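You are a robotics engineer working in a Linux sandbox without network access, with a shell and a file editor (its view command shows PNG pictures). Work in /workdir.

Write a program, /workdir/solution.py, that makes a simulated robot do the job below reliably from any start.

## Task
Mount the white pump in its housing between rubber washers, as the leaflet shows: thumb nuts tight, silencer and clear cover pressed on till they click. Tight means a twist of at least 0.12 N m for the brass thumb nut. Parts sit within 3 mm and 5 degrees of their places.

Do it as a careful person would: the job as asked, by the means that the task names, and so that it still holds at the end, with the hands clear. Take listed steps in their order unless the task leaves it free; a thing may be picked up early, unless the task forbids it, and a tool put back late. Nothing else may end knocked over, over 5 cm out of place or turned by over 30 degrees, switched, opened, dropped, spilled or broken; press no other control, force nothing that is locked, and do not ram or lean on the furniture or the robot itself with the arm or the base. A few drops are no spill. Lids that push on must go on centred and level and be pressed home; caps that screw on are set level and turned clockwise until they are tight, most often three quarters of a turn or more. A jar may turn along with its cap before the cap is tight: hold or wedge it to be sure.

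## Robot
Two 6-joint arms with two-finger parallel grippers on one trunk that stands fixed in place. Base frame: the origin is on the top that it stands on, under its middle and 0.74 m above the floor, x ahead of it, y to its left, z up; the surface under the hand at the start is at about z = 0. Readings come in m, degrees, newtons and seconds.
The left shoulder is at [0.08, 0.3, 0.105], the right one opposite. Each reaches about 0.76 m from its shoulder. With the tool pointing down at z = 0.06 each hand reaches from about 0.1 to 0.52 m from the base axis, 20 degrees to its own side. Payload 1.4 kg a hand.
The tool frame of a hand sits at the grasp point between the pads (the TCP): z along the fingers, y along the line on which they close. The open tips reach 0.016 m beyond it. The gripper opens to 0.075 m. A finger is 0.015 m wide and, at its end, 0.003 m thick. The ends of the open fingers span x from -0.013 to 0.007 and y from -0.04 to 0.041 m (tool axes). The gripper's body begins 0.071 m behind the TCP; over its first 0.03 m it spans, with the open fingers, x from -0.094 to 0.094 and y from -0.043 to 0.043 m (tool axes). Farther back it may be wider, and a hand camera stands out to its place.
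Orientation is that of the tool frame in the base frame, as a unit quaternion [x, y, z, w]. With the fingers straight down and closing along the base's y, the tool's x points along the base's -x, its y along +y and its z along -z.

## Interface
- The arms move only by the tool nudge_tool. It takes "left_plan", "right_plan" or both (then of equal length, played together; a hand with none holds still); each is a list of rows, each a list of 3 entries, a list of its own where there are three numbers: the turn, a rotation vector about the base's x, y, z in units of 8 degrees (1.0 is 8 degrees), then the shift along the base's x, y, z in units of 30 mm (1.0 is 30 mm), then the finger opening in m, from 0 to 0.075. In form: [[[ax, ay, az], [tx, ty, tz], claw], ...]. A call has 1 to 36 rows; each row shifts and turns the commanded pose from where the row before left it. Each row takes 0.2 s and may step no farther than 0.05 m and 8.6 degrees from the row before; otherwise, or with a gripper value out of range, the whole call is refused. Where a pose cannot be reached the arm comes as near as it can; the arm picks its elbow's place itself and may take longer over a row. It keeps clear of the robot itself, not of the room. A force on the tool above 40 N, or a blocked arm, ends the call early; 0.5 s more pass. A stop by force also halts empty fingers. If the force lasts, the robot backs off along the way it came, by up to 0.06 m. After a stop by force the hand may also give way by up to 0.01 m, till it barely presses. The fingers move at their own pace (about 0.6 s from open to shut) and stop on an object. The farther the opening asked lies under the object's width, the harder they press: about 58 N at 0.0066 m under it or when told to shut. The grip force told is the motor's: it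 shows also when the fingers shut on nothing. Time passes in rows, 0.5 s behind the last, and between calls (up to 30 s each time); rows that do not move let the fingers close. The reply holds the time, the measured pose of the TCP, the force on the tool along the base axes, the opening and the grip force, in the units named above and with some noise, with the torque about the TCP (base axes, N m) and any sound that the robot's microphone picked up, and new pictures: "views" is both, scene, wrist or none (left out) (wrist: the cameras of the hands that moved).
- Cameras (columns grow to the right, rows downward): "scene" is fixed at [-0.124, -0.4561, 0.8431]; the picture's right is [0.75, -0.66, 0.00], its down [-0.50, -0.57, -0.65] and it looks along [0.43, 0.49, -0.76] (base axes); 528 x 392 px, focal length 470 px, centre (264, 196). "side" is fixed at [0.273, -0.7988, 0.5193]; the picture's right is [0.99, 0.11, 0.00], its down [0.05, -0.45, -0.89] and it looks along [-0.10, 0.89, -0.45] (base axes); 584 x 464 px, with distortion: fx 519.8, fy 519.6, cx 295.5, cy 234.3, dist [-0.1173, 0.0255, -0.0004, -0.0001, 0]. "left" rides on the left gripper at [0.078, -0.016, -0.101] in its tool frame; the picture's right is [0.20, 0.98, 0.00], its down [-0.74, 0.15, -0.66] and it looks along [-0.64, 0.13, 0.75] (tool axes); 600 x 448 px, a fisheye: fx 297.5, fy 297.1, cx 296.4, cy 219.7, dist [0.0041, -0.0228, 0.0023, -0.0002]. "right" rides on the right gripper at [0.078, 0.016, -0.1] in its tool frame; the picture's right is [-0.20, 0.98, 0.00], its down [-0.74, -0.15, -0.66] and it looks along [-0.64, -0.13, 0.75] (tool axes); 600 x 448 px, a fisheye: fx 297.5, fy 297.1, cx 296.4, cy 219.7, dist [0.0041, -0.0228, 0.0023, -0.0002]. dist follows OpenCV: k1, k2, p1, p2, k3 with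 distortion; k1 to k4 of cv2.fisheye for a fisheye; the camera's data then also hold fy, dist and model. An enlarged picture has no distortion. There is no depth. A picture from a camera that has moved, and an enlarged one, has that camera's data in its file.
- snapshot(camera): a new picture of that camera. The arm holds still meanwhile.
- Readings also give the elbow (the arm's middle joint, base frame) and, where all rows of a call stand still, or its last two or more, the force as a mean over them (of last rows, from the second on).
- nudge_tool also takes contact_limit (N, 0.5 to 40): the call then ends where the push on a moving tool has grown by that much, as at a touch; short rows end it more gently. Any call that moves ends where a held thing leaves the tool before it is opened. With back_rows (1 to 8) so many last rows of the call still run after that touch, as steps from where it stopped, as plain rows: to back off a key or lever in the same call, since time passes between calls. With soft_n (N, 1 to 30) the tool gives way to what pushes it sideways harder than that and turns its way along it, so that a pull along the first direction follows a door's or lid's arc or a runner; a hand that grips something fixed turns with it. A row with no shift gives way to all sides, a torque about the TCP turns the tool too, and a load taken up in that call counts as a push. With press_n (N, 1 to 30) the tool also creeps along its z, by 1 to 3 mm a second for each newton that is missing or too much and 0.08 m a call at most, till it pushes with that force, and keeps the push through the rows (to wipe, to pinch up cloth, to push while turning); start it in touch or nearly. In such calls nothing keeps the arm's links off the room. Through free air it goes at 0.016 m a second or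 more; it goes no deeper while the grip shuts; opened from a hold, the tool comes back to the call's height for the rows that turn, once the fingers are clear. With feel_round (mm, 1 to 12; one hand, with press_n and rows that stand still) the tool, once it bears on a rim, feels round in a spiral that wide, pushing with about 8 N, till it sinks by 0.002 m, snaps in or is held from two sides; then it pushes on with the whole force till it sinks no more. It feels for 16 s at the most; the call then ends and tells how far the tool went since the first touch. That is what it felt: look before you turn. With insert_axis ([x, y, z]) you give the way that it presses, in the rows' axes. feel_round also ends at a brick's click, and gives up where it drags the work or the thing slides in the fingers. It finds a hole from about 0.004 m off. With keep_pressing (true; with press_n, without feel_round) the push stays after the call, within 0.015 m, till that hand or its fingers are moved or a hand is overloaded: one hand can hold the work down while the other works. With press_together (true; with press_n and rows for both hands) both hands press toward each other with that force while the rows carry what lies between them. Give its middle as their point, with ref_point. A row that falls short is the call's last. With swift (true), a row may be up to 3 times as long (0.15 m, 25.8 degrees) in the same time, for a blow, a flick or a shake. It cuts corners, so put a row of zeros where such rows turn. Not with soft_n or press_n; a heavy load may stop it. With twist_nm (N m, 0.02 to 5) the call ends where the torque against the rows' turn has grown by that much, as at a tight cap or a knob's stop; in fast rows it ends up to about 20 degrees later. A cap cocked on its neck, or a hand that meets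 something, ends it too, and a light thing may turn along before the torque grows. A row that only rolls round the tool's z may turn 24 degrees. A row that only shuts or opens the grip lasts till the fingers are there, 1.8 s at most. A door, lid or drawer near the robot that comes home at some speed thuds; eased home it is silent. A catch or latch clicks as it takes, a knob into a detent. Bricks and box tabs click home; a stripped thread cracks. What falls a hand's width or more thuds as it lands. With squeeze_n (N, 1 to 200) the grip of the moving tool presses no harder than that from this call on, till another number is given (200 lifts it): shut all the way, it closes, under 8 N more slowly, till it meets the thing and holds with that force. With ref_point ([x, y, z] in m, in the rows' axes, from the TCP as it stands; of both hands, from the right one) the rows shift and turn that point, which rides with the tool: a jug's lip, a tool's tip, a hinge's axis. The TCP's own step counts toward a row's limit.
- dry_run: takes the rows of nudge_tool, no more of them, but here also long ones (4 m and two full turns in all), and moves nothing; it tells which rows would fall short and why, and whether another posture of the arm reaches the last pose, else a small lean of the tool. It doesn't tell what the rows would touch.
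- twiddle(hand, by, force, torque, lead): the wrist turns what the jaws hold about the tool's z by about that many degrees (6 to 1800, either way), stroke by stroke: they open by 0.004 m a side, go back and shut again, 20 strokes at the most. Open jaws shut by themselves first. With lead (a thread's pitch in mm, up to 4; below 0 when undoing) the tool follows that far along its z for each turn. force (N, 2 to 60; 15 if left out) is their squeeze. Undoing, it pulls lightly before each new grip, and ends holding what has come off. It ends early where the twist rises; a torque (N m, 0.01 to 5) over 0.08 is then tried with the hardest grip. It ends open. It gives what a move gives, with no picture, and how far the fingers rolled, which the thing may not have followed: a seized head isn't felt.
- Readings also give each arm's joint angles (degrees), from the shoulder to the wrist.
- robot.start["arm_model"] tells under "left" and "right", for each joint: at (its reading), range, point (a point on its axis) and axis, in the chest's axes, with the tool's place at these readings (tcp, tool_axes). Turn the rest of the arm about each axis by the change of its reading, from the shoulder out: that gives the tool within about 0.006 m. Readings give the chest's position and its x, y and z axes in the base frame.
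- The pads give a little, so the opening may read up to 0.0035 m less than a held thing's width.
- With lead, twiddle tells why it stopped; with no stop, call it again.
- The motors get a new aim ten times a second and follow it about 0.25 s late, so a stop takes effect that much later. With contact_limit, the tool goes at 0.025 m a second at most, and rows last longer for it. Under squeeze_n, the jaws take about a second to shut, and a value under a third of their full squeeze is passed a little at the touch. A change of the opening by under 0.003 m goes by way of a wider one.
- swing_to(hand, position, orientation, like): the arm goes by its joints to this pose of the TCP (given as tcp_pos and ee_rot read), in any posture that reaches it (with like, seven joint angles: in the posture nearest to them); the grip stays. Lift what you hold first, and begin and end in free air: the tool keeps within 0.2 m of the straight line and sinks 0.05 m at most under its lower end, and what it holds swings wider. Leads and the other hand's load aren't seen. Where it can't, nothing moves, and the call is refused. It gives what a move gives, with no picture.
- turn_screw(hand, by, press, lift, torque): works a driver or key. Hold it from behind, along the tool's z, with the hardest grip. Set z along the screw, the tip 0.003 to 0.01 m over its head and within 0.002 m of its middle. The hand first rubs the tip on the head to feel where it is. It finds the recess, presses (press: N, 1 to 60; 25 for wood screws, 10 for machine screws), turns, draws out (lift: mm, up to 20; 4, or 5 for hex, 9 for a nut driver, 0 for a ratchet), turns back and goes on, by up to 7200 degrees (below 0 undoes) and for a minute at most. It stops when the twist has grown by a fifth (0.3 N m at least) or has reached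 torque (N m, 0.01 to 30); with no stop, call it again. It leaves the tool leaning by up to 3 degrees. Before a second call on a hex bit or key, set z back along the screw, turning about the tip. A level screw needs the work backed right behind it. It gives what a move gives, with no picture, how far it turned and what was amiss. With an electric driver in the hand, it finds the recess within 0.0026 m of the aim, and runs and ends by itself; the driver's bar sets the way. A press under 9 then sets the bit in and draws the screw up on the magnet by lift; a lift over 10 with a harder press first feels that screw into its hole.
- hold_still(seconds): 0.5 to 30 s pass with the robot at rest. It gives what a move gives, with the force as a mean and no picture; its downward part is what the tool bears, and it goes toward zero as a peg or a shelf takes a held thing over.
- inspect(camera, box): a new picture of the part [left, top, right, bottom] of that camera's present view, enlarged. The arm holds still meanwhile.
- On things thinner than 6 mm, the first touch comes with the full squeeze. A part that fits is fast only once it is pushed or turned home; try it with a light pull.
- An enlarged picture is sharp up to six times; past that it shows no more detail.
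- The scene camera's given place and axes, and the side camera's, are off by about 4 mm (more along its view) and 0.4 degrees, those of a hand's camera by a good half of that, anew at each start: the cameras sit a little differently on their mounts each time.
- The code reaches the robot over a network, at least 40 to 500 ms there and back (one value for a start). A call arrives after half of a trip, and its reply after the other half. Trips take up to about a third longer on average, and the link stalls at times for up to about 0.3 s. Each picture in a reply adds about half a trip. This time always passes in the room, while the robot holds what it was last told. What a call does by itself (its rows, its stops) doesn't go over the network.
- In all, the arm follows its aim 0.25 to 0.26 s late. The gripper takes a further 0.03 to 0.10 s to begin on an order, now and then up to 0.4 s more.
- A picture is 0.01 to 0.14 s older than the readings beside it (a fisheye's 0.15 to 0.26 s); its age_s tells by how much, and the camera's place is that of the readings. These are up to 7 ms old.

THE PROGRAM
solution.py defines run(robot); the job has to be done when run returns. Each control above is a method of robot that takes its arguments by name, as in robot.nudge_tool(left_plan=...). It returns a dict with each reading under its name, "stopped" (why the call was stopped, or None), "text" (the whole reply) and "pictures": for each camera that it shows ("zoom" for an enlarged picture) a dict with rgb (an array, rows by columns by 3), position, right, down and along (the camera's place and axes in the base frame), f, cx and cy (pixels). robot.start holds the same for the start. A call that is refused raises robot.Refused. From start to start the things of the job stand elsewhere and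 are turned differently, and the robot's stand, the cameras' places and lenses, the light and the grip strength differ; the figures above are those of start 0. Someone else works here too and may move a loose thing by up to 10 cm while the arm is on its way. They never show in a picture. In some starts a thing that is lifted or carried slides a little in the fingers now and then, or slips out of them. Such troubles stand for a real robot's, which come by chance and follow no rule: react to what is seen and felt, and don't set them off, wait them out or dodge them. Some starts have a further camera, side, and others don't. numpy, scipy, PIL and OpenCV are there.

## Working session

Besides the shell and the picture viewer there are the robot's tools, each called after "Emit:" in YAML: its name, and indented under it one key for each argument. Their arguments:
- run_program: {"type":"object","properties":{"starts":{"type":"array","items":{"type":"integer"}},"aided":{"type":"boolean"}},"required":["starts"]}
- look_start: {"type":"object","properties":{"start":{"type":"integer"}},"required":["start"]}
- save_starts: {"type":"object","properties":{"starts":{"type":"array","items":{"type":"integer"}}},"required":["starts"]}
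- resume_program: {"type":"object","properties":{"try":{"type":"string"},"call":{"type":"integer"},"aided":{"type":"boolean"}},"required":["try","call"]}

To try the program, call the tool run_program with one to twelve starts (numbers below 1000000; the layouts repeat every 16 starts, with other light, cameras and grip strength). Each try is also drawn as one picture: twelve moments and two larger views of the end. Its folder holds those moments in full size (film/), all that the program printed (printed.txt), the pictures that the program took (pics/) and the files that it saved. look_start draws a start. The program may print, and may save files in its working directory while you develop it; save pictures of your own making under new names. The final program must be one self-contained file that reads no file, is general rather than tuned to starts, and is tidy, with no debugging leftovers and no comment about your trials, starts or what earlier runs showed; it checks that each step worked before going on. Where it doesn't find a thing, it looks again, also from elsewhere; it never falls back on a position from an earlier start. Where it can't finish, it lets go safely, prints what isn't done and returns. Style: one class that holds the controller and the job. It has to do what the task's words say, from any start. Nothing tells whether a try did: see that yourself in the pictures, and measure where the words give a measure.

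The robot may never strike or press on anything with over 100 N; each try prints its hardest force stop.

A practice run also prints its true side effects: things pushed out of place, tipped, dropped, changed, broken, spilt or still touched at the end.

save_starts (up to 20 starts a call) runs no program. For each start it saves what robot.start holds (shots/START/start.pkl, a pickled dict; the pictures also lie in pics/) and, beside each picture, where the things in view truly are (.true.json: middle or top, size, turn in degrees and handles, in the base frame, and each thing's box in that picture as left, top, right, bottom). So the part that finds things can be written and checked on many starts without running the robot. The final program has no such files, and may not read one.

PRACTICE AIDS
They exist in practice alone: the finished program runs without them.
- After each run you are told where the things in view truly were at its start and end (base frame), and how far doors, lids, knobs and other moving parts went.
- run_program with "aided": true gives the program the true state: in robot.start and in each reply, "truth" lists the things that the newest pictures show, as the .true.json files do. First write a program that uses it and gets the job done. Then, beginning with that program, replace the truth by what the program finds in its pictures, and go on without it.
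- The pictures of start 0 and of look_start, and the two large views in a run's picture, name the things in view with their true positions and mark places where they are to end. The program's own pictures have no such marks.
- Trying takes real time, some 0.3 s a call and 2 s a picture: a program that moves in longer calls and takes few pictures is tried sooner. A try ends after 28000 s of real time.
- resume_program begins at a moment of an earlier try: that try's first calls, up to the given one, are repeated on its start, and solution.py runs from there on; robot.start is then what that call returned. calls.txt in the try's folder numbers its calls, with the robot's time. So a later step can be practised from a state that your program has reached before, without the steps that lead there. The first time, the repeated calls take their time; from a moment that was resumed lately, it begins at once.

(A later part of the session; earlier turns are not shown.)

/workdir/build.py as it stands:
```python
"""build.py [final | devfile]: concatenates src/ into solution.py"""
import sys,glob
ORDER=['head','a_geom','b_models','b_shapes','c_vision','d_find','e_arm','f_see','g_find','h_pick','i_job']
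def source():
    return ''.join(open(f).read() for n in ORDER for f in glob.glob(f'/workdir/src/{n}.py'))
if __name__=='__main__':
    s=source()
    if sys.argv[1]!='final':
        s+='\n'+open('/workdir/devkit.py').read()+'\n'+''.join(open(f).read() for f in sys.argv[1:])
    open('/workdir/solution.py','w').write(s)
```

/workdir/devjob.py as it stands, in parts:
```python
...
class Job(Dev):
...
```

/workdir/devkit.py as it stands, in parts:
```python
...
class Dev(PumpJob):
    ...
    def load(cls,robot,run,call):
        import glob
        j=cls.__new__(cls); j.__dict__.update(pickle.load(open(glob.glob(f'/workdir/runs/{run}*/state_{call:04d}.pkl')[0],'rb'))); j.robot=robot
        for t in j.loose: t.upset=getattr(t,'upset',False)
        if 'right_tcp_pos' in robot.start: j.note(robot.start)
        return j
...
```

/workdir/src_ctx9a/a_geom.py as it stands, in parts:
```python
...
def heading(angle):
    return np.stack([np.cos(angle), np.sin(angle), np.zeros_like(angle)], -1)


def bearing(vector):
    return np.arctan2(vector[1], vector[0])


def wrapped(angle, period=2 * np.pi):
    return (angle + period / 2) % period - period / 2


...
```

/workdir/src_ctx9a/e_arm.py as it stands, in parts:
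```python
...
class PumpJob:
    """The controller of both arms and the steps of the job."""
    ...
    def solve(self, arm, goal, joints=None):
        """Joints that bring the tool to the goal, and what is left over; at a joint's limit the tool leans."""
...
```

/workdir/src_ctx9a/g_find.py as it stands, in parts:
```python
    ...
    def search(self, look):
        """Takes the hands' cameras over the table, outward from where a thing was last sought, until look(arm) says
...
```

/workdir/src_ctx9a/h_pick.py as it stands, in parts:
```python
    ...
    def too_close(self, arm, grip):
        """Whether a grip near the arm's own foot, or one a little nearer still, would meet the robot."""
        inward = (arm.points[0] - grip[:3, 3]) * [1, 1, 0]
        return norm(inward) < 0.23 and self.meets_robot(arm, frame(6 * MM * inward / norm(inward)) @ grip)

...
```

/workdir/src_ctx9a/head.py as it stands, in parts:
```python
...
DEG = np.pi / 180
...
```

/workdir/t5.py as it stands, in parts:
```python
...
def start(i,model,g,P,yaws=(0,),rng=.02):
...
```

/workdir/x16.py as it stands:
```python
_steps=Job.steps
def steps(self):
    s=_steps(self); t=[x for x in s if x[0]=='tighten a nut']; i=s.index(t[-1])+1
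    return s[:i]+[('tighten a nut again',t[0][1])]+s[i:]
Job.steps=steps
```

Emit:
run_program:
  starts: [92,93,94,95,96,97,100,105,106,107,108,109]

```text
start 92: the program ran to its end; ended at 1043 s after 793 calls; force stops 0; side effects: none; picture: runs/033_start92/film.png
truly, at the start (base frame, m): thick rubber washer middle [0.253, 0.101, 0.01], turned -114.0 degrees; thick rubber washer middle [0.236, 0.063, 0.01], turned -114.0 degrees; thick rubber washer middle [0.219, 0.025, 0.01], turned -114.0 degrees; thick rubber washer middle [0.292, 0.084, 0.01], turned -114.0 degrees; thick rubber washer middle [0.274, 0.046, 0.01], turned -114.0 degrees; thick rubber washer middle [0.257, 0.008, 0.01], turned -114.0 degrees; white pump middle [0.413, 0.024, 0.012], turned -65.0 degrees; brass thumb nut middle [0.287, -0.229, 0.006], turned -69.0 degrees; brass thumb nut middle [0.2, -0.215, 0.006], turned -120.0 degrees; brass thumb nut middle [0.266, -0.289, 0.006], turned -128.0 degrees; blue silencer middle [0.127, -0.377, 0.008], turned -126.0 degrees; clear pump cover middle [0.41, -0.298, 0.036], turned -149.0 degrees; black pump housing middle [0.32, -0.12, 0.056], turned -90.0 degrees; yellow washer carrier middle [0.255, 0.055, 0.006], turned -114.0 degrees; leaflet middle [0.615, -0.051, 0.133], turned -90.0 degrees
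truly, at the end (base frame, m): thick rubber washer middle [0.3, -0.157, 0.075], turned -147.0 degrees; thick rubber washer middle [0.363, -0.119, 0.075], turned -146.0 degrees; thick rubber washer middle [0.298, -0.083, 0.063], turned -134.0 degrees; thick rubber washer middle [0.297, -0.083, 0.075], turned -136.0 degrees; thick rubber washer middle [0.299, -0.158, 0.063], turned -142.0 degrees; thick rubber washer middle [0.364, -0.119, 0.063], turned -137.0 degrees; white pump middle [0.331, -0.12, 0.079], turned -89.0 degrees; brass thumb nut middle [0.363, -0.119, 0.085], turned 10.0 degrees; brass thumb nut middle [0.298, -0.083, 0.085], turned -105.0 degrees; brass thumb nut middle [0.299, -0.158, 0.085], turned -171.0 degrees; blue silencer middle [0.127, -0.377, 0.008], turned -126.0 degrees; clear pump cover middle [0.41, -0.298, 0.036], turned -149.0 degrees; black pump housing middle [0.32, -0.12, 0.056], turned -89.0 degrees; yellow washer carrier middle [0.256, 0.053, 0.006], turned -115.0 degrees
mount a silencer: the fingers do not get about the part
mount a silencer: no hand can take this silencer to its place
Stopped: no silencer is found within reach. Not done: mount a silencer, mount a cover.
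calls 794 pics 171 real 1695 cpu 90

start 93: the program ran to its end; ended at 744 s after 483 calls; force stops 0; side effects: none; picture: runs/033_start93/film.png
truly, at the start (base frame, m): thick rubber washer middle [0.148, 0.006, 0.01], turned 66.0 degrees; thick rubber washer middle [0.129, -0.057, 0.01], turned -103.0 degrees; thick rubber washer middle [0.128, -0.103, 0.01], turned 2.0 degrees; thick rubber washer middle [0.199, -0.025, 0.01], turned -104.0 degrees; thick rubber washer middle [0.189, -0.066, 0.01], turned -104.0 degrees; thick rubber washer middle [0.179, -0.106, 0.01], turned -104.0 degrees; white pump middle [0.395, -0.018, 0.012], turned -48.0 degrees; brass thumb nut middle [0.203, -0.329, 0.006], turned -113.0 degrees; brass thumb nut middle [0.195, -0.447, 0.006], turned -128.0 degrees; brass thumb nut middle [0.201, -0.515, 0.006], turned 75.0 degrees; blue silencer middle [0.114, -0.421, 0.008], turned 51.0 degrees; clear pump cover middle [0.372, -0.5, 0.036], turned 84.0 degrees; black pump housing middle [0.32, -0.22, 0.056], turned -90.0 degrees; leaflet middle [0.618, -0.279, 0.133], turned -89.0 degrees; yellow washer carrier middle [0.169, -0.061, 0.006], turned -104.0 degrees
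truly, at the end (base frame, m): thick rubber washer middle [0.299, -0.257, 0.075], turned 3.0 degrees; thick rubber washer middle [0.297, -0.184, 0.075], turned -119.0 degrees; thick rubber washer middle [0.299, -0.258, 0.063], turned -11.0 degrees; thick rubber washer middle [0.363, -0.22, 0.075], turned -148.0 degrees; thick rubber washer middle [0.297, -0.184, 0.063], turned -138.0 degrees; thick rubber washer middle [0.362, -0.22, 0.063], turned -142.0 degrees; white pump middle [0.33, -0.22, 0.079], turned -89.0 degrees; brass thumb nut middle [0.363, -0.22, 0.085], turned -124.0 degrees; brass thumb nut middle [0.298, -0.183, 0.085], turned -95.0 degrees; brass thumb nut middle [0.299, -0.258, 0.085], turned 96.0 degrees; blue silencer middle [0.319, -0.22, 0.093], turned 66.0 degrees; clear pump cover middle [0.32, -0.22, 0.087], turned 132.0 degrees; black pump housing middle [0.32, -0.22, 0.056], turned -89.0 degrees; leaflet middle [0.618, -0.279, 0.133], turned -89.0 degrees; yellow washer carrier middle [0.17, -0.062, 0.006], turned -103.0 degrees
mount a silencer: the fingers do not get about the part
The pump is mounted.
calls 484 pics 142 real 1346 cpu 49

start 94: the program ran to its end; ended at 922 s after 580 calls; force stops 0; side effects: none; picture: runs/033_start94/film.png
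truly, at the start (base frame, m): thick rubber washer middle [0.181, 0.198, 0.01], turned -99.0 degrees; thick rubber washer middle [0.214, 0.146, 0.01], turned -62.0 degrees; thick rubber washer middle [0.234, 0.109, 0.01], turned -62.0 degrees; thick rubber washer middle [0.231, 0.203, 0.01], turned -62.0 degrees; thick rubber washer middle [0.251, 0.166, 0.01], turned -62.0 degrees; thick rubber washer middle [0.271, 0.129, 0.01], turned -62.0 degrees; white pump middle [0.538, 0.185, 0.012], turned -70.0 degrees; brass thumb nut middle [0.193, -0.104, 0.006], turned 175.0 degrees; brass thumb nut middle [0.165, -0.153, 0.006], turned -115.0 degrees; brass thumb nut middle [0.244, -0.193, 0.006], turned -64.0 degrees; blue silencer middle [0.146, -0.262, 0.008], turned 10.0 degrees; clear pump cover middle [0.382, -0.257, 0.036], turned -82.0 degrees; yellow washer carrier middle [0.233, 0.156, 0.006], turned -62.0 degrees; leaflet middle [0.6, -0.099, 0.133], turned -90.0 degrees; black pump housing middle [0.32, -0.02, 0.056], turned -90.0 degrees
truly, at the end (base frame, m): thick rubber washer middle [0.3, -0.057, 0.075], turned -17.0 degrees; thick rubber washer middle [0.3, -0.058, 0.063], turned -164.0 degrees; thick rubber washer middle [0.364, -0.019, 0.063], turned -144.0 degrees; thick rubber washer middle [0.298, 0.017, 0.075], turned -81.0 degrees; thick rubber washer middle [0.363, -0.019, 0.075], turned -74.0 degrees; thick rubber washer middle [0.299, 0.017, 0.063], turned -87.0 degrees; white pump middle [0.315, -0.03, 0.079], turned 151.0 degrees; brass thumb nut middle [0.363, -0.019, 0.085], turned 124.0 degrees; brass thumb nut middle [0.299, -0.057, 0.085], turned -159.0 degrees; brass thumb nut middle [0.298, 0.017, 0.085], turned -61.0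 degrees; blue silencer middle [0.321, -0.02, 0.093], turned -11.0 degrees; clear pump cover middle [0.32, -0.02, 0.087], turned -43.0 degrees; yellow washer carrier middle [0.233, 0.157, 0.006], turned -62.0 degrees; black pump housing middle [0.32, -0.02, 0.056], turned -89.0 degrees
The pump is mounted.
calls 581 pics 146 real 1503 cpu 57

start 95: the program ran to its end; ended at 875 s after 483 calls; force stops 0; side effects: none; picture: runs/033_start95/film.png
truly, at the start (base frame, m): thick rubber washer middle [0.189, 0.143, 0.01], turned -84.0 degrees; thick rubber washer middle [0.194, 0.102, 0.01], turned -84.0 degrees; thick rubber washer middle [0.199, 0.06, 0.01], turned -84.0 degrees; thick rubber washer middle [0.231, 0.148, 0.01], turned -84.0 degrees; thick rubber washer middle [0.236, 0.107, 0.01], turned -84.0 degrees; thick rubber washer middle [0.24, 0.065, 0.01], turned -84.0 degrees; white pump middle [0.345, 0.054, 0.012], turned -69.0 degrees; brass thumb nut middle [0.165, -0.103, 0.006], turned 139.0 degrees; brass thumb nut middle [0.25, -0.254, 0.006], turned -119.0 degrees; brass thumb nut middle [0.244, -0.327, 0.006], turned -99.0 degrees; blue silencer middle [0.251, -0.436, 0.008], turned -56.0 degrees; clear pump cover middle [0.386, -0.31, 0.036], turned 109.0 degrees; black pump housing middle [0.32, -0.12, 0.056], turned -90.0 degrees; leaflet middle [0.614, -0.12, 0.133], turned -90.0 degrees; yellow washer carrier middle [0.215, 0.104, 0.006], turned -84.0 degrees
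truly, at the end (base frame, m): thick rubber washer middle [0.3, -0.157, 0.075], turned 159.0 degrees; thick rubber washer middle [0.363, -0.119, 0.075], turned -126.0 degrees; thick rubber washer middle [0.298, -0.083, 0.063], turned -110.0 degrees; thick rubber washer middle [0.297, -0.084, 0.075], turned -19.0 degrees; thick rubber washer middle [0.3, -0.157, 0.063], turned -118.0 degrees; thick rubber washer middle [0.363, -0.119, 0.063], turned -115.0 degrees; white pump middle [0.331, -0.119, 0.079], turned -89.0 degrees; brass thumb nut middle [0.298, -0.083, 0.085], turned 72.0 degrees; brass thumb nut middle [0.363, -0.119, 0.085], turned -154.0 degrees; brass thumb nut middle [0.299, -0.158, 0.085], turned -117.0 degrees; blue silencer middle [0.32, -0.12, 0.093], turned 11.0 degrees; clear pump cover middle [0.32, -0.12, 0.087], turned 160.0 degrees; black pump housing middle [0.32, -0.12, 0.056], turned -89.0 degrees; yellow washer carrier middle [0.217, 0.104, 0.006], turned -84.0 degrees
mount a cover: the cover is not where it was
The pump is mounted.
calls 484 pics 146 real 1512 cpu 53

start 96: the program ran to its end; ended at 1117 s after 572 calls; force stops 0; side effects: none; picture: runs/033_start96/film.png
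truly, at the start (base frame, m): thick rubber washer middle [0.292, 0.201, 0.01], turned -112.0 degrees; thick rubber washer middle [0.276, 0.162, 0.01], turned -112.0 degrees; thick rubber washer middle [0.26, 0.123, 0.01], turned -112.0 degrees; thick rubber washer middle [0.331, 0.185, 0.01], turned -112.0 degrees; thick rubber washer middle [0.314, 0.146, 0.01], turned -112.0 degrees; thick rubber washer middle [0.298, 0.107, 0.01], turned -112.0 degrees; white pump middle [0.443, 0.236, 0.012], turned -65.0 degrees; brass thumb nut middle [0.148, -0.051, 0.006], turned -119.0 degrees; brass thumb nut middle [0.189, -0.22, 0.006], turned -72.0 degrees; brass thumb nut middle [0.172, -0.174, 0.006], turned -70.0 degrees; blue silencer middle [0.148, -0.232, 0.008], turned -144.0 degrees; clear pump cover middle [0.377, -0.216, 0.036], turned 46.0 degrees; yellow washer carrier middle [0.295, 0.154, 0.006], turned -112.0 degrees; black pump housing middle [0.32, -0.02, 0.056], turned -90.0 degrees; leaflet middle [0.614, -0.02, 0.133], turned -90.0 degrees
truly, at the end (base frame, m): thick rubber washer middle [0.3, -0.057, 0.075], turned -143.0 degrees; thick rubber washer middle [0.363, -0.019, 0.075], turned -124.0 degrees; thick rubber washer middle [0.297, 0.017, 0.063], turned -118.0 degrees; thick rubber washer middle [0.298, 0.016, 0.075], turned -119.0 degrees; thick rubber washer middle [0.3, -0.058, 0.063], turned 150.0 degrees; thick rubber washer middle [0.363, -0.019, 0.063], turned -128.0 degrees; white pump middle [0.315, -0.029, 0.079], turned 151.0 degrees; brass thumb nut middle [0.363, -0.019, 0.085], turned -179.0 degrees; brass thumb nut middle [0.299, -0.058, 0.085], turned -101.0 degrees; brass thumb nut middle [0.298, 0.017, 0.085],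 turned -88.0 degrees; blue silencer middle [0.32, -0.02, 0.093], turned -103.0 degrees; clear pump cover middle [0.32, -0.02, 0.087], turned 78.0 degrees; yellow washer carrier middle [0.294, 0.157, 0.006], turned -112.0 degrees; black pump housing middle [0.32, -0.02, 0.056], turned -89.0 degrees
mount a nut: the nut is not where it was
The pump is mounted.
calls 573 pics 147 real 1695 cpu 61

start 97: the program ran to its end; ended at 845 s after 483 calls; force stops 0; side effects: none; picture: runs/033_start97/film.png
truly, at the start (base frame, m): thick rubber washer middle [0.182, 0.235, 0.01], turned -58.0 degrees; thick rubber washer middle [0.204, 0.199, 0.01], turned -58.0 degrees; thick rubber washer middle [0.226, 0.164, 0.01], turned -58.0 degrees; thick rubber washer middle [0.218, 0.257, 0.01], turned -58.0 degrees; thick rubber washer middle [0.24, 0.221, 0.01], turned -58.0 degrees; thick rubber washer middle [0.262, 0.186, 0.01], turned -58.0 degrees; white pump middle [0.389, 0.264, 0.012], turned -53.0 degrees; brass thumb nut middle [0.17, -0.119, 0.006], turned -58.0 degrees; brass thumb nut middle [0.327, -0.136, 0.006], turned -69.0 degrees; brass thumb nut middle [0.242, -0.185, 0.006], turned -53.0 degrees; blue silencer middle [0.124, -0.181, 0.008], turned 158.0 degrees; clear pump cover middle [0.355, -0.24, 0.036], turned 96.0 degrees; yellow washer carrier middle [0.222, 0.21, 0.006], turned -58.0 degrees; black pump housing middle [0.32, -0.02, 0.056], turned -90.0 degrees; leaflet middle [0.617, -0.037, 0.133], turned -90.0 degrees
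truly, at the end (base frame, m): thick rubber washer middle [0.298, 0.016, 0.075], turned -111.0 degrees; thick rubber washer middle [0.3, -0.058, 0.063], turned 10.0 degrees; thick rubber washer middle [0.363, -0.02, 0.063], turned 38.0 degrees; thick rubber washer middle [0.3, -0.058, 0.075], turned -9.0 degrees; thick rubber washer middle [0.363, -0.02, 0.075], turned -81.0 degrees; thick rubber washer middle [0.298, 0.016, 0.063], turned -78.0 degrees; white pump middle [0.315, -0.03, 0.079], turned 151.0 degrees; brass thumb nut middle [0.298, 0.017, 0.085], turned -68.0 degrees; brass thumb nut middle [0.363, -0.019, 0.085], turned -80.0 degrees; brass thumb nut middle [0.299, -0.058, 0.085], turned -100.0 degrees; blue silencer middle [0.32, -0.021, 0.093], turned 175.0 degrees; clear pump cover middle [0.32, -0.02, 0.087], turned 130.0 degrees; yellow washer carrier middle [0.22, 0.212, 0.006], turned -59.0 degrees; black pump housing middle [0.32, -0.02, 0.056], turned -89.0 degrees
The pump is mounted.
calls 484 pics 139 real 1402 cpu 51

start 100: the program ran to its end; ended at 827 s after 509 calls; force stops 0; side effects: none; picture: runs/033_start100/film.png
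truly, at the start (base frame, m): thick rubber washer middle [0.244, 0.184, 0.01], turned -93.0 degrees; thick rubber washer middle [0.241, 0.142, 0.01], turned -93.0 degrees; thick rubber washer middle [0.239, 0.1, 0.01], turned -93.0 degrees; thick rubber washer middle [0.286, 0.181, 0.01], turned -93.0 degrees; thick rubber washer middle [0.283, 0.14, 0.01], turned -93.0 degrees; thick rubber washer middle [0.281, 0.098, 0.01], turned -93.0 degrees; white pump middle [0.39, 0.133, 0.012], turned 165.0 degrees; brass thumb nut middle [0.328, -0.122, 0.006], turned -112.0 degrees; brass thumb nut middle [0.214, -0.226, 0.006], turned 102.0 degrees; brass thumb nut middle [0.179, -0.174, 0.006], turned -96.0 degrees; blue silencer middle [0.356, -0.357, 0.008], turned 111.0 degrees; clear pump cover middle [0.363, -0.228, 0.036], turned -103.0 degrees; yellow washer carrier middle [0.262, 0.141, 0.006], turned -93.0 degrees; black pump housing middle [0.32, -0.02, 0.056], turned -90.0 degrees; leaflet middle [0.606, -0.014, 0.133], turned -88.0 degrees
truly, at the end (base frame, m): thick rubber washer middle [0.3, -0.057, 0.075], turned -117.0 degrees; thick rubber washer middle [0.363, -0.019, 0.075], turned -114.0 degrees; thick rubber washer middle [0.298, 0.017, 0.063], turned -134.0 degrees; thick rubber washer middle [0.298, 0.016, 0.075], turned -115.0 degrees; thick rubber washer middle [0.299, -0.057, 0.063], turned -6.0 degrees; thick rubber washer middle [0.363, -0.019, 0.063], turned -142.0 degrees; white pump middle [0.315, -0.011, 0.079], turned 31.0 degrees; brass thumb nut middle [0.363, -0.019, 0.085], turned -130.0 degrees; brass thumb nut middle [0.299, -0.058, 0.085], turned 123.0 degrees; brass thumb nut middle [0.298, 0.017, 0.085], turned -100.0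 degrees; blue silencer middle [0.32, -0.02, 0.093], turned 171.0 degrees; clear pump cover middle [0.32, -0.02, 0.087], turned -69.0 degrees; yellow washer carrier middle [0.265, 0.143, 0.006], turned -92.0 degrees; black pump housing middle [0.32, -0.02, 0.056], turned -89.0 degrees
mount a nut: the nut is not where it was
The pump is mounted.
calls 510 pics 145 real 1396 cpu 61

start 105: the program ran to its end; ended at 959 s after 520 calls; force stops 0; side effects: none; picture: runs/033_start105/film.png
truly, at the start (base frame, m): thick rubber washer middle [0.143, 0.171, 0.01], turned -55.0 degrees; thick rubber washer middle [0.167, 0.137, 0.01], turned -55.0 degrees; thick rubber washer middle [0.174, 0.094, 0.01], turned 109.0 degrees; thick rubber washer middle [0.177, 0.195, 0.01], turned -55.0 degrees; thick rubber washer middle [0.201, 0.161, 0.01], turned -55.0 degrees; thick rubber washer middle [0.226, 0.127, 0.01], turned -55.0 degrees; white pump middle [0.421, 0.196, 0.012], turned -51.0 degrees; brass thumb nut middle [0.188, -0.05, 0.006], turned -37.0 degrees; brass thumb nut middle [0.262, -0.147, 0.006], turned -62.0 degrees; brass thumb nut middle [0.191, -0.218, 0.006], turned 159.0 degrees; blue silencer middle [0.388, -0.372, 0.008], turned -57.0 degrees; clear pump cover middle [0.377, -0.25, 0.036], turned -108.0 degrees; yellow washer carrier middle [0.184, 0.149, 0.006], turned -55.0 degrees; black pump housing middle [0.32, -0.02, 0.056], turned -90.0 degrees; leaflet middle [0.614, -0.02, 0.133], turned -90.0 degrees
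truly, at the end (base frame, m): thick rubber washer middle [0.299, -0.058, 0.075], turned -84.0 degrees; thick rubber washer middle [0.363, -0.02, 0.075], turned -56.0 degrees; thick rubber washer middle [0.299, 0.017, 0.063], turned 118.0 degrees; thick rubber washer middle [0.299, 0.017, 0.075], turned -81.0 degrees; thick rubber washer middle [0.299, -0.058, 0.063], turned -89.0 degrees; thick rubber washer middle [0.363, -0.02, 0.063], turned -67.0 degrees; white pump middle [0.331, -0.021, 0.079], turned -90.0 degrees; brass thumb nut middle [0.299, -0.057, 0.085], turned 164.0 degrees; brass thumb nut middle [0.363, -0.02, 0.085], turned -70.0 degrees; brass thumb nut middle [0.299, 0.017, 0.085], turned 163.0 degrees; blue silencer middle [0.32, -0.021, 0.093], turned 5.0 degrees; clear pump cover middle [0.32, -0.02, 0.087], turned -69.0 degrees; yellow washer carrier middle [0.184, 0.15, 0.006], turned -55.0 degrees; black pump housing middle [0.32, -0.02, 0.056], turned -90.0 degrees
mount a nut: the nut slipped out of the fingers
The pump is mounted.
calls 521 pics 157 real 1517 cpu 63

start 106: the program ran to its end; ended at 829 s after 509 calls; force stops 0; side effects: none; picture: runs/033_start106/film.png
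truly, at the start (base frame, m): thick rubber washer middle [0.179, 0.212, 0.01], turned -31.0 degrees; thick rubber washer middle [0.192, 0.155, 0.01], turned -90.0 degrees; thick rubber washer middle [0.192, 0.113, 0.01], turned -90.0 degrees; thick rubber washer middle [0.234, 0.198, 0.01], turned -90.0 degrees; thick rubber washer middle [0.234, 0.156, 0.01], turned -90.0 degrees; thick rubber washer middle [0.234, 0.114, 0.01], turned -90.0 degrees; white pump middle [0.41, 0.164, 0.012], turned -46.0 degrees; brass thumb nut middle [0.167, -0.03, 0.006], turned -55.0 degrees; brass thumb nut middle [0.269, -0.128, 0.006], turned -109.0 degrees; brass thumb nut middle [0.147, -0.155, 0.006], turned -126.0 degrees; blue silencer middle [0.224, -0.296, 0.008], turned -89.0 degrees; clear pump cover middle [0.384, -0.202, 0.036], turned -84.0 degrees; yellow washer carrier middle [0.213, 0.155, 0.006], turned -90.0 degrees; leaflet middle [0.608, -0.101, 0.133], turned -86.0 degrees; black pump housing middle [0.32, -0.02, 0.056], turned -90.0 degrees
truly, at the end (base frame, m): thick rubber washer middle [0.299, -0.057, 0.075], turned 41.0 degrees; thick rubber washer middle [0.363, -0.019, 0.075], turned -67.0 degrees; thick rubber washer middle [0.298, 0.017, 0.063], turned -84.0 degrees; thick rubber washer middle [0.298, 0.017, 0.075], turned -112.0 degrees; thick rubber washer middle [0.299, -0.057, 0.063], turned -1.0 degrees; thick rubber washer middle [0.363, -0.019, 0.063], turned -143.0 degrees; white pump middle [0.315, -0.01, 0.079], turned 31.0 degrees; brass thumb nut middle [0.298, 0.017, 0.085], turned -104.0 degrees; brass thumb nut middle [0.363, -0.019, 0.085], turned 126.0 degrees; brass thumb nut middle [0.299, -0.058, 0.085], turned 175.0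 degrees; blue silencer middle [0.32, -0.019, 0.093], turned -29.0 degrees; clear pump cover middle [0.32, -0.02, 0.087], turned -53.0 degrees; yellow washer carrier middle [0.212, 0.157, 0.006], turned -90.0 degrees; black pump housing middle [0.32, -0.02, 0.056], turned -89.0 degrees; leaflet middle [0.608, -0.101, 0.133], turned -86.0 degrees
The pump is mounted.
calls 510 pics 144 real 1392 cpu 53

start 107: the program ran to its end; ended at 886 s after 568 calls; force stops 0; side effects: none; picture: runs/033_start107/film.png
truly, at the start (base frame, m): thick rubber washer middle [0.18, 0.236, 0.01], turned -94.0 degrees; thick rubber washer middle [0.177, 0.194, 0.01], turned -94.0 degrees; thick rubber washer middle [0.174, 0.152, 0.01], turned -94.0 degrees; thick rubber washer middle [0.222, 0.233, 0.01], turned -94.0 degrees; thick rubber washer middle [0.219, 0.191, 0.01], turned -94.0 degrees; thick rubber washer middle [0.216, 0.149, 0.01], turned -94.0 degrees; white pump middle [0.369, 0.322, 0.012], turned -60.0 degrees; brass thumb nut middle [0.173, -0.095, 0.006], turned -120.0 degrees; brass thumb nut middle [0.192, -0.151, 0.006], turned -77.0 degrees; brass thumb nut middle [0.309, -0.215, 0.006], turned 138.0 degrees; blue silencer middle [0.265, -0.174, 0.008], turned -119.0 degrees; clear pump cover middle [0.433, -0.225, 0.036], turned -92.0 degrees; yellow washer carrier middle [0.198, 0.192, 0.006], turned -94.0 degrees; black pump housing middle [0.32, 0.03, 0.056], turned -90.0 degrees; leaflet middle [0.614, 0.03, 0.133], turned -90.0 degrees
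truly, at the end (base frame, m): thick rubber washer middle [0.3, -0.007, 0.075], turned -122.0 degrees; thick rubber washer middle [0.363, 0.031, 0.075], turned -107.0 degrees; thick rubber washer middle [0.3, -0.007, 0.063], turned -93.0 degrees; thick rubber washer middle [0.298, 0.066, 0.075], turned -108.0 degrees; thick rubber washer middle [0.298, 0.067, 0.063], turned -102.0 degrees; thick rubber washer middle [0.363, 0.031, 0.063], turned 164.0 degrees; white pump middle [0.331, 0.03, 0.079], turned -89.0 degrees; brass thumb nut middle [0.363, 0.031, 0.085], turned -136.0 degrees; brass thumb nut middle [0.298, 0.067, 0.085], turned -149.0 degrees; brass thumb nut middle [0.299, -0.007, 0.085], turned 77.0 degrees; blue silencer middle [0.32, 0.03, 0.093], turned -99.0 degrees; clear pump cover middle [0.32, 0.03, 0.087], turned -52.0 degrees; yellow washer carrier middle [0.198, 0.194, 0.006], turned -94.0 degrees; black pump housing middle [0.32, 0.03, 0.056], turned -89.0 degrees
The pump is mounted.
calls 569 pics 147 real 1519 cpu 55

start 108: the program ran to its end; ended at 951 s after 783 calls; force stops 0; side effects: none; picture: runs/033_start108/film.png
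truly, at the start (base frame, m): thick rubber washer middle [0.253, 0.101, 0.01], turned -114.0 degrees; thick rubber washer middle [0.236, 0.063, 0.01], turned -114.0 degrees; thick rubber washer middle [0.219, 0.025, 0.01], turned -114.0 degrees; thick rubber washer middle [0.292, 0.084, 0.01], turned -114.0 degrees; thick rubber washer middle [0.274, 0.046, 0.01], turned -114.0 degrees; thick rubber washer middle [0.257, 0.008, 0.01], turned -114.0 degrees; white pump middle [0.413, 0.024, 0.012], turned -65.0 degrees; brass thumb nut middle [0.287, -0.229, 0.006], turned -69.0 degrees; brass thumb nut middle [0.2, -0.215, 0.006], turned -120.0 degrees; brass thumb nut middle [0.266, -0.289, 0.006], turned -128.0 degrees; blue silencer middle [0.127, -0.377, 0.008], turned -126.0 degrees; clear pump cover middle [0.41, -0.298, 0.036], turned -149.0 degrees; black pump housing middle [0.32, -0.12, 0.056], turned -90.0 degrees; yellow washer carrier middle [0.255, 0.055, 0.006], turned -114.0 degrees; leaflet middle [0.615, -0.051, 0.133], turned -90.0 degrees
truly, at the end (base frame, m): thick rubber washer middle [0.3, -0.158, 0.075], turned -144.0 degrees; thick rubber washer middle [0.363, -0.12, 0.075], turned -147.0 degrees; thick rubber washer middle [0.3, -0.157, 0.063], turned -146.0 degrees; thick rubber washer middle [0.297, -0.084, 0.075], turned -128.0 degrees; thick rubber washer middle [0.298, -0.084, 0.063], turned -130.0 degrees; thick rubber washer middle [0.363, -0.12, 0.063], turned -136.0 degrees; white pump middle [0.331, -0.12, 0.079], turned -89.0 degrees; brass thumb nut middle [0.363, -0.119, 0.085], turned 9.0 degrees; brass thumb nut middle [0.298, -0.083, 0.085], turned -107.0 degrees; brass thumb nut middle [0.299, -0.158, 0.085],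 turned 174.0 degrees; blue silencer middle [0.127, -0.377, 0.008], turned -126.0 degrees; clear pump cover middle [0.41, -0.298, 0.036], turned -149.0 degrees; black pump housing middle [0.32, -0.12, 0.056], turned -89.0 degrees; yellow washer carrier middle [0.259, 0.051, 0.006], turned -114.0 degrees
mount a pump: the pump is not where it was
mount a silencer: the fingers do not get about the part
a view is left out: stopped in row 2 (right hand): the arm was blocked (arm near the robot's body); the commanded pose is now the measured one
mount a silencer: no hand can take this silencer to its place
Stopped: no silencer is found within reach. Not done: mount a silencer, mount a cover.
calls 784 pics 173 real 1607 cpu 102

start 109: the program ran to its end; ended at 888 s after 528 calls; force stops 0; side effects: none; picture: runs/033_start109/film.png
truly, at the start (base frame, m): thick rubber washer middle [0.148, 0.006, 0.01], turned 66.0 degrees; thick rubber washer middle [0.129, -0.057, 0.01], turned -103.0 degrees; thick rubber washer middle [0.128, -0.103, 0.01], turned 2.0 degrees; thick rubber washer middle [0.199, -0.025, 0.01], turned -104.0 degrees; thick rubber washer middle [0.189, -0.066, 0.01], turned -104.0 degrees; thick rubber washer middle [0.179, -0.106, 0.01], turned -104.0 degrees; white pump middle [0.395, -0.018, 0.012], turned -48.0 degrees; brass thumb nut middle [0.203, -0.329, 0.006], turned -113.0 degrees; brass thumb nut middle [0.195, -0.447, 0.006], turned -128.0 degrees; brass thumb nut middle [0.201, -0.515, 0.006], turned 75.0 degrees; blue silencer middle [0.114, -0.421, 0.008], turned 51.0 degrees; clear pump cover middle [0.372, -0.5, 0.036], turned 84.0 degrees; black pump housing middle [0.32, -0.22, 0.056], turned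 -90.0 degrees; leaflet middle [0.618, -0.279, 0.133], turned -89.0 degrees; yellow washer carrier middle [0.169, -0.061, 0.006], turned -104.0 degrees
truly, at the end (base frame, m): thick rubber washer middle [0.298, -0.184, 0.075], turned 17.0 degrees; thick rubber washer middle [0.299, -0.257, 0.075], turned 135.0 degrees; thick rubber washer middle [0.299, -0.257, 0.063], turned -23.0 degrees; thick rubber washer middle [0.363, -0.219, 0.075], turned -149.0 degrees; thick rubber washer middle [0.298, -0.184, 0.063], turned -134.0 degrees; thick rubber washer middle [0.363, -0.22, 0.063], turned -143.0 degrees; white pump middle [0.331, -0.22, 0.079], turned -89.0 degrees; brass thumb nut middle [0.363, -0.219, 0.085], turned -122.0 degrees; brass thumb nut middle [0.298, -0.183, 0.085], turned -88.0 degrees; brass thumb nut middle [0.299, -0.258, 0.085], turned 84.0 degrees; blue silencer middle [0.32, -0.22, 0.093], turned 68.0 degrees; clear pump cover middle [0.32, -0.22, 0.087], turned 132.0 degrees; black pump housing middle [0.32, -0.22, 0.056], turned -89.0 degrees; leaflet middle [0.618, -0.279, 0.133], turned -89.0 degrees; yellow washer carrier middle [0.169, -0.062, 0.006], turned -105.0 degrees
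mount a washer: the washer is not where it was
mount a silencer: the fingers do not get about the part
The pump is mounted.
calls 529 pics 153 real 1584 cpu 57
```

```bash
cd /workdir; for s in 92 108; do echo == $s; awk '/STATE.*mount a silencer/{p=1} p' runs/033_start$s/log.txt | grep -v "would fall short\|   nut\|   washer\|   cover\|   pump" | cut -c1-200 | head -24; done; grep -h "GRIP sil" runs/022_start44/printed.txt runs/030_start60/log.txt runs/033_start{93,94,109}/log.txt | cut -c1-170
```

```text
== 92
#452 STATE == 17 mount a silencer t=756 real=1317
#511 GRIP silencer [ 125.3 -382.1    1.1]  right yaw -67 tilt -8 dry runs 59 
#514   silencer_s 0.80/1.00 x3 warm -0.97 1.00 L93 at [ 120.4 -383.3    9.4] moved [-5.1 -1.3  0.3]mm [-0.4  1.4 -0.1]deg
#515 settle x1 [-0.6 -1.1  1.2]mm [-0.2  0.  -0.3]deg
#516   silencer_s 0.76/1.00 x3 warm -0.92 1.00 L92 at [ 120.4 -383.7    9.3] moved [-0.1 -0.4 -0.1]mm [-0.1  0.2  0. ]deg
  #517 TEXT right hand out of reach, approached as far as the arm can: row 1 (row 1: the arm would meet the robot's body; short by 0.003 m and 0.0 degrees)
  #518 TEXT right hand out of reach, approached as far as the arm can: row 1 (row 1: the arm would meet the robot's body; short by 0.007 m and 1.0 degrees)
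  #519 TEXT right hand out of reach, approached as far as the arm can: row 1 (row 1: the arm would meet the robot's body; short by 0.006 m and 1.0 degrees)
#519 settle x3 [ 0.5  0.3 10.6]mm [ 0.1  0.1 -0.8]deg
mount a silencer: the fingers do not get about the part
#526 LOOK right [ 296.6 -499.8  156.4] -129 zooms 5 lacking {'cover': 1}
#530 LOOK right [ 192.1 -410.4  160.3] 5 zooms 2 lacking {'cover': 1}
#535 LOOK right [ 283.6 -379.8  160.1] -109 zooms 3 lacking {'cover': 1}
#539 LOOK right [ 351.3 -196.3  160.5] 65 zooms 1 lacking {}
   FOUND sil[ 120 -384    1] cov[ 408 -302    1]
mount a silencer: no hand can take this silencer to its place
#731 LOOK right [ 190.9 -409.8  160.5] -129 zooms 0 lacking {'silencer': 1}
#733 LOOK right [ 219.  -356.6  159.2] -21 zooms 0 lacking {'silencer': 1}
#735 LOOK right [ 221.2 -241.8  160.3] -24 zooms 0 lacking {'silencer': 1}
#737 LOOK right [ 297.4 -298.4  161.1] 45 zooms 0 lacking {'silencer': 1}
#739 LOOK right [ 299.4 -499.   160.5] -40 zooms 0 lacking {'silencer': 1}
#741 LOOK right [343.  -62.2 161.1] 85 zooms 0 lacking {'silencer': 1}
#743 LOOK right [ 352.  -408.2  158. ] 70 zooms 0 lacking {'silencer': 1}
#746   silencer_s 0.16/1.00 x3 warm 0.07 0.98 L244 at [218.4  52.1   8.1] moved [-3.6  0.1  0.1]mm [0.1 0.  0. ]deg
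== 108
#444 STATE == 17 mount a silencer t=713 real=1268
#506 GRIP silencer [ 122.2 -385.9   -0.3]  right yaw -69 tilt -8 dry runs 62 
#508   silencer_s 0.79/1.00 x3 warm -0.93 1.00 L95 at [ 119.1 -383.     8.8] moved [-3.3  2.7  1.1]mm [ 0.   0.9 -0.2]deg
#509 settle x1 [-1.5  0.7  0.5]mm [ 0.2  0.4 -0. ]deg
#510   silencer_s 0.75/1.00 x3 warm -0.92 1.00 L71 at [ 119.  -382.9    8.8] moved [-0.1  0.2  0. ]mm [ 0.1  0.2 -0.1]deg
  #511 TEXT right hand out of reach, approached as far as the arm can: row 2 (row 2: the arm would meet the robot's body; short by 0.004 m and 0.0 degrees)
  #512 TEXT right hand out of reach, approached as far as the arm can: row 1 (row 1: the arm would meet the robot's body; short by 0.003 m and 1.0 degrees)
  #513 TEXT right hand out of reach, approached as far as the arm can: row 1 (row 1: the arm would meet the robot's body; short by 0.003 m and 1.0 degrees)
#513 settle x3 [0.  1.9 5. ]mm [ 0.5 -0.3 -0.7]deg
mount a silencer: the fingers do not get about the part
  #514 nudge_tool stopped: stopped in row 2 (right hand): the arm was blocked (arm near the robot's body); the commanded pose is now the measured one
  #514 TEXT stops so far: 1
a view is left out: stopped in row 2 (right hand): the arm was blocked (arm near the robot's body); the commanded pose is now the measured one
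  #515 TEXT stops so far: 1
#518 LOOK right [ 185.9 -405.7  159.3] 5 zooms 2 lacking {'cover': 1}
  #519 TEXT stops so far: 1
#523 LOOK right [ 287.5 -381.7  160.2] -109 zooms 3 lacking {'cover': 1}
  #524 TEXT stops so far: 1
  #525 TEXT stops so far: 1
#527 LOOK right [ 351.6 -195.4  161.9] 64 zooms 1 lacking {}
   FOUND sil[ 119 -383    1] cov[ 406 -303    1]
mount a silencer: no hand can take this silencer to its place
  #717 TEXT stops so far: 1
  #718 TEXT stops so far: 1
#506 GRIP silencer [ 123.7 -383.     0.4] right yaw -68 tilt -16 dry runs 110
#596 GRIP silencer [ 123.2 -382.6    0.2]  right yaw -68 tilt -16 dry runs 115
#611 GRIP silencer [ 203.8 -522.5   17.3] [-0.01 -0.02 -1.  ] right yaw -57 tilt -32 dry runs 0
#627 GRIP silencer [ 343.4 -456.    11.9] [ 0.83 -0.5  -0.26] right yaw -29 tilt -16 dry runs 0
#629 GRIP silencer [ 344.3 -453.8    7.7] [ 0.86 -0.5  -0.01] right yaw -28 tilt -16 dry runs 0
#645 GRIP silencer [ 287.3 -556.9    4.1] [ 0.34 -0.39  0.86] right yaw -48 tilt -16 dry runs 0
#647 GRIP silencer [ 290.3 -557.6    1. ]  right yaw -48 tilt 0 dry runs 0
#430 GRIP silencer [ 134.9 -420.2    1.6]  right yaw -73 tilt 0 dry runs 3 
#443 GRIP silencer [ 135.1 -424.     1.6]  right yaw 1 tilt 0 dry runs 1 
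#532 GRIP silencer [ 147.1 -263.7    2.2]  right yaw -8 tilt -8 dry runs 76 
#473 GRIP silencer [ 132.5 -421.3    0.4]  right yaw -74 tilt 0 dry runs 3 
#487 GRIP silencer [ 133.  -423.9    1.8]  right yaw 1 tilt 0 dry runs 1 
```

```bash
cd /workdir && for s in 92 93 94 95 96 97 100 105 106 107 108 109; do echo -n "$s: "; grep -E "stroke|STATE.*tighten|SEEN nut" runs/033_start$s/log.txt | awk '{ if ($2=="STATE") printf " || "; else if ($2=="SEEN") printf "[%s]",$4; else if ($0 ~ /TORQUE/) printf "T%s",$4; else if ($0 ~ /LEFT/) printf "L"; else printf "."}' | awk -F'\\|\\|' '{print $2 " ...... again:" $5}'; done; python - <<'E'
import pickle,numpy as np
s=pickle.load(open('shots/12/start.pkl','rb'))
np.set_printoptions(precision=4,suppress=True,linewidth=200)
m=s['arm_model']['right']
for k,v in m.items(): print(k,np.array(v))
print(s['chest position'])
E
```

```text
92:  .[5.4]....[3.6]....[2.0].T3T4[1.2]  ...... again: T3[1.4]T4[1.9]
93:  .[5.1]....[3.8]....[1.3]T11T3[1.0]  ...... again: T3[2.0]T3[1.5]
94:  .[5.0]....[3.1]....[1.4]T11T3[1.1]  ...... again: T4[0.8]T3[0.8]
95:  .[5.8]....[3.9]....[2.2]T11T3[2.0]  ...... again: T4[2.7]T3[1.5]
96:  .[4.9]....[3.1]....[1.3].T4T2[0.8]  ...... again: T3[0.9]T3[0.8]
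97:  .[5.2]....[3.3]....[1.7]T11T4[2.1]  ...... again: T3[1.2]T2[0.8]
100:  .[5.0]....[3.2]....[1.4]T12T3[0.7]  ...... again: T4[1.0]T3[1.1]
105:  .[5.3]....[3.6]....[1.9]T10T4[0.6]  ...... again: T3[2.4]T4[1.6]
106:  .[5.3]....[2.9]....[1.3]T10T3[0.5]  ...... again: T4[0.6]T3[0.6]
107:  .[4.9]....[3.0]....[1.1]T11T3[1.6]  ...... again: T3[1.4]T3[1.5]
108:  .[5.6]....[3.7]....[1.8]T11T3[1.9]  ...... again: T3[2.2]T4[2.3]
109:  .[5.2]....[3.5]....[1.5]T11T3[1.1]  ...... again: T4[0.2]T3[2.1]
at [ 0.34 26.54  0.   73.44 81.74 89.77  0.73]
range [[-148.  173.]
 [ -88.  118.]
 [   0.    0.]
 [   2.  175.]
 [ -88.   88.]
 [   2.  178.]
 [-118.  118.]]
point [[ 0.06   -0.3    -0.0409]
 [ 0.08   -0.2999  0.    ]
 [ 0.08   -0.2999  0.    ]
 [ 0.198  -0.2992  0.2362]
 [ 0.4496 -0.2977  0.2529]
 [ 0.4869 -0.2975  0.1777]
 [ 0.4464 -0.2976  0.1436]]
axis [[ 0.      0.      1.    ]
 [-0.0059  1.      0.    ]
 [ 0.      0.      0.    ]
 [-0.0059  1.      0.    ]
 [-0.0059  1.      0.    ]
 [-0.9995 -0.0059  0.0301]
 [-0.0301  0.0038 -0.9995]]
slides [False False False False False False False]
tcp [ 0.3984 -0.2968  0.014 ]
tool_axes [[-0.9995  0.0068  0.0301]
 [ 0.0069  1.      0.0036]
 [-0.0301  0.0038 -0.9995]]
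[-0.0001, -0.0001, 0.1049]
```

```bash
cd /workdir && cat rp.py; cat > t30.py <<'E'
import sys,pickle,re,os
import build
exec(build.source()); exec(open('devkit.py').read()); exec(open('devjob.py').read())
run,call=sys.argv[1],int(sys.argv[2])
L=pickle.load(open(f'runs/{run}/log.pkl','rb'))
class R(Replay):
    def __init__(s,L,at): s.L=L; s.start={}; s.log=[0]*(at+1); s.stop=len(L); s.pics=0
rob=R(L,call); j=Job.load(rob,run,call); j.base=0; j.out='tmp'
_gp=PumpJob.grip_pose
def tc(arm,grip):
    n=j.n(); r=PumpJob.too_close(j,arm,grip)
    yaw=bearing(-grip[:3,0]); off=grip[:3,3]-arm.points[0]
    if j.n()>n:
        t=L[j.n()][2]['text']; m=re.search(r'would fall short: (.*)',t)
        rows=len(L[j.n()][1][arm.hand+'_plan'])
        print(j.n(),arm.hand,'swing',round(wrapped(yaw-bearing(off))/DEG),'tilt',round(np.degrees(np.arctan2(grip[:3,2]@heading(yaw),-grip[2,2]))),'r',round(norm(off[:2])*1000),r,rows,m and m.group(1)[:150],np.round(np.degrees(j.solve(arm,grip)[0])))
    return r
j.too_close=tc
try: j.run()
except EndOfLog: pass
E
python t30.py 033_start92 452 > tmp/o.txt 2>&1; grep -E "^[0-9]+ (right|left)" tmp/o.txt | awk '{print}' | cut -c1-215 | awk 'NR<=59 && NR%4==3 || NR>59 && ($4>=-16 && $4<=16)' 
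```

```text
"""rp.py RUN [stop] [own]: replays a run's log through the run's own solution.py (or the current one if 'cur')"""
import sys,glob,os
def load_run(run,cur=False):
    d=glob.glob(f'/workdir/runs/{run}*')[0]; ns={'__name__':'sol'}
    exec(compile(open('/workdir/solution.py' if cur else d+'/solution.py').read(),'solution.py','exec'),ns); ns['Dev'].out='/workdir/tmp'
    return d,ns
def replay(d,ns,stop=None):
    try: ns['run'](ns['Replay'](d+'/log.pkl',stop))
    except ns['EndOfLog'] as e: print('end of log',e)
if __name__=='__main__':
    d,ns=load_run(sys.argv[1],'cur' in sys.argv); replay(d,ns,int(sys.argv[2]) if len(sys.argv)>2 and sys.argv[2].isdigit() else None)
```

```bash
cd /workdir && tail -20 tmp/o.txt | cut -c1-200
```

```text
#452 STATE == 17 mount a cover t=756 real=0
#452 GRIP cover [ 408.7 -299.5   -0.4]  right yaw 0 tilt 4 dry runs 0 
```

```bash
cd /workdir && sed -i "s/exec(open('devjob.py').read())/exec(open('devjob.py').read()); exec(open('x16.py').read())/" t30.py && python t30.py 033_start92 452 > tmp/o.txt 2>&1; grep -E "^[0-9]+ (right|left)" tmp/o.txt | cut -c1-215 | awk 'NR<=59 && NR%6==5 || NR>59 && ($4>=-16 && $4<=16)' | sed 's/the arm would meet the robot.s body/MEET/g'
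```

```text
(no output)
```

```bash
cd /workdir && tail -20 tmp/o.txt | cut -c1-200; cat t30.py | head -5; ls runs/033_start92/state_04*
```

```text
Traceback (most recent call last):
  File "/workdir/t30.py", line 19, in <module>
    try: j.run()
         ~~~~~^^
  File "<string>", line 1437, in run
  File "<string>", line 3, in steps
IndexError: list index out of range
import sys,pickle,re,os
import build
exec(build.source()); exec(open('devkit.py').read()); exec(open('devjob.py').read()); exec(open('x16.py').read())
run,call=sys.argv[1],int(sys.argv[2])
L=pickle.load(open(f'runs/{run}/log.pkl','rb'))
runs/033_start92/state_0433.pkl
runs/033_start92/state_0452.pkl
```

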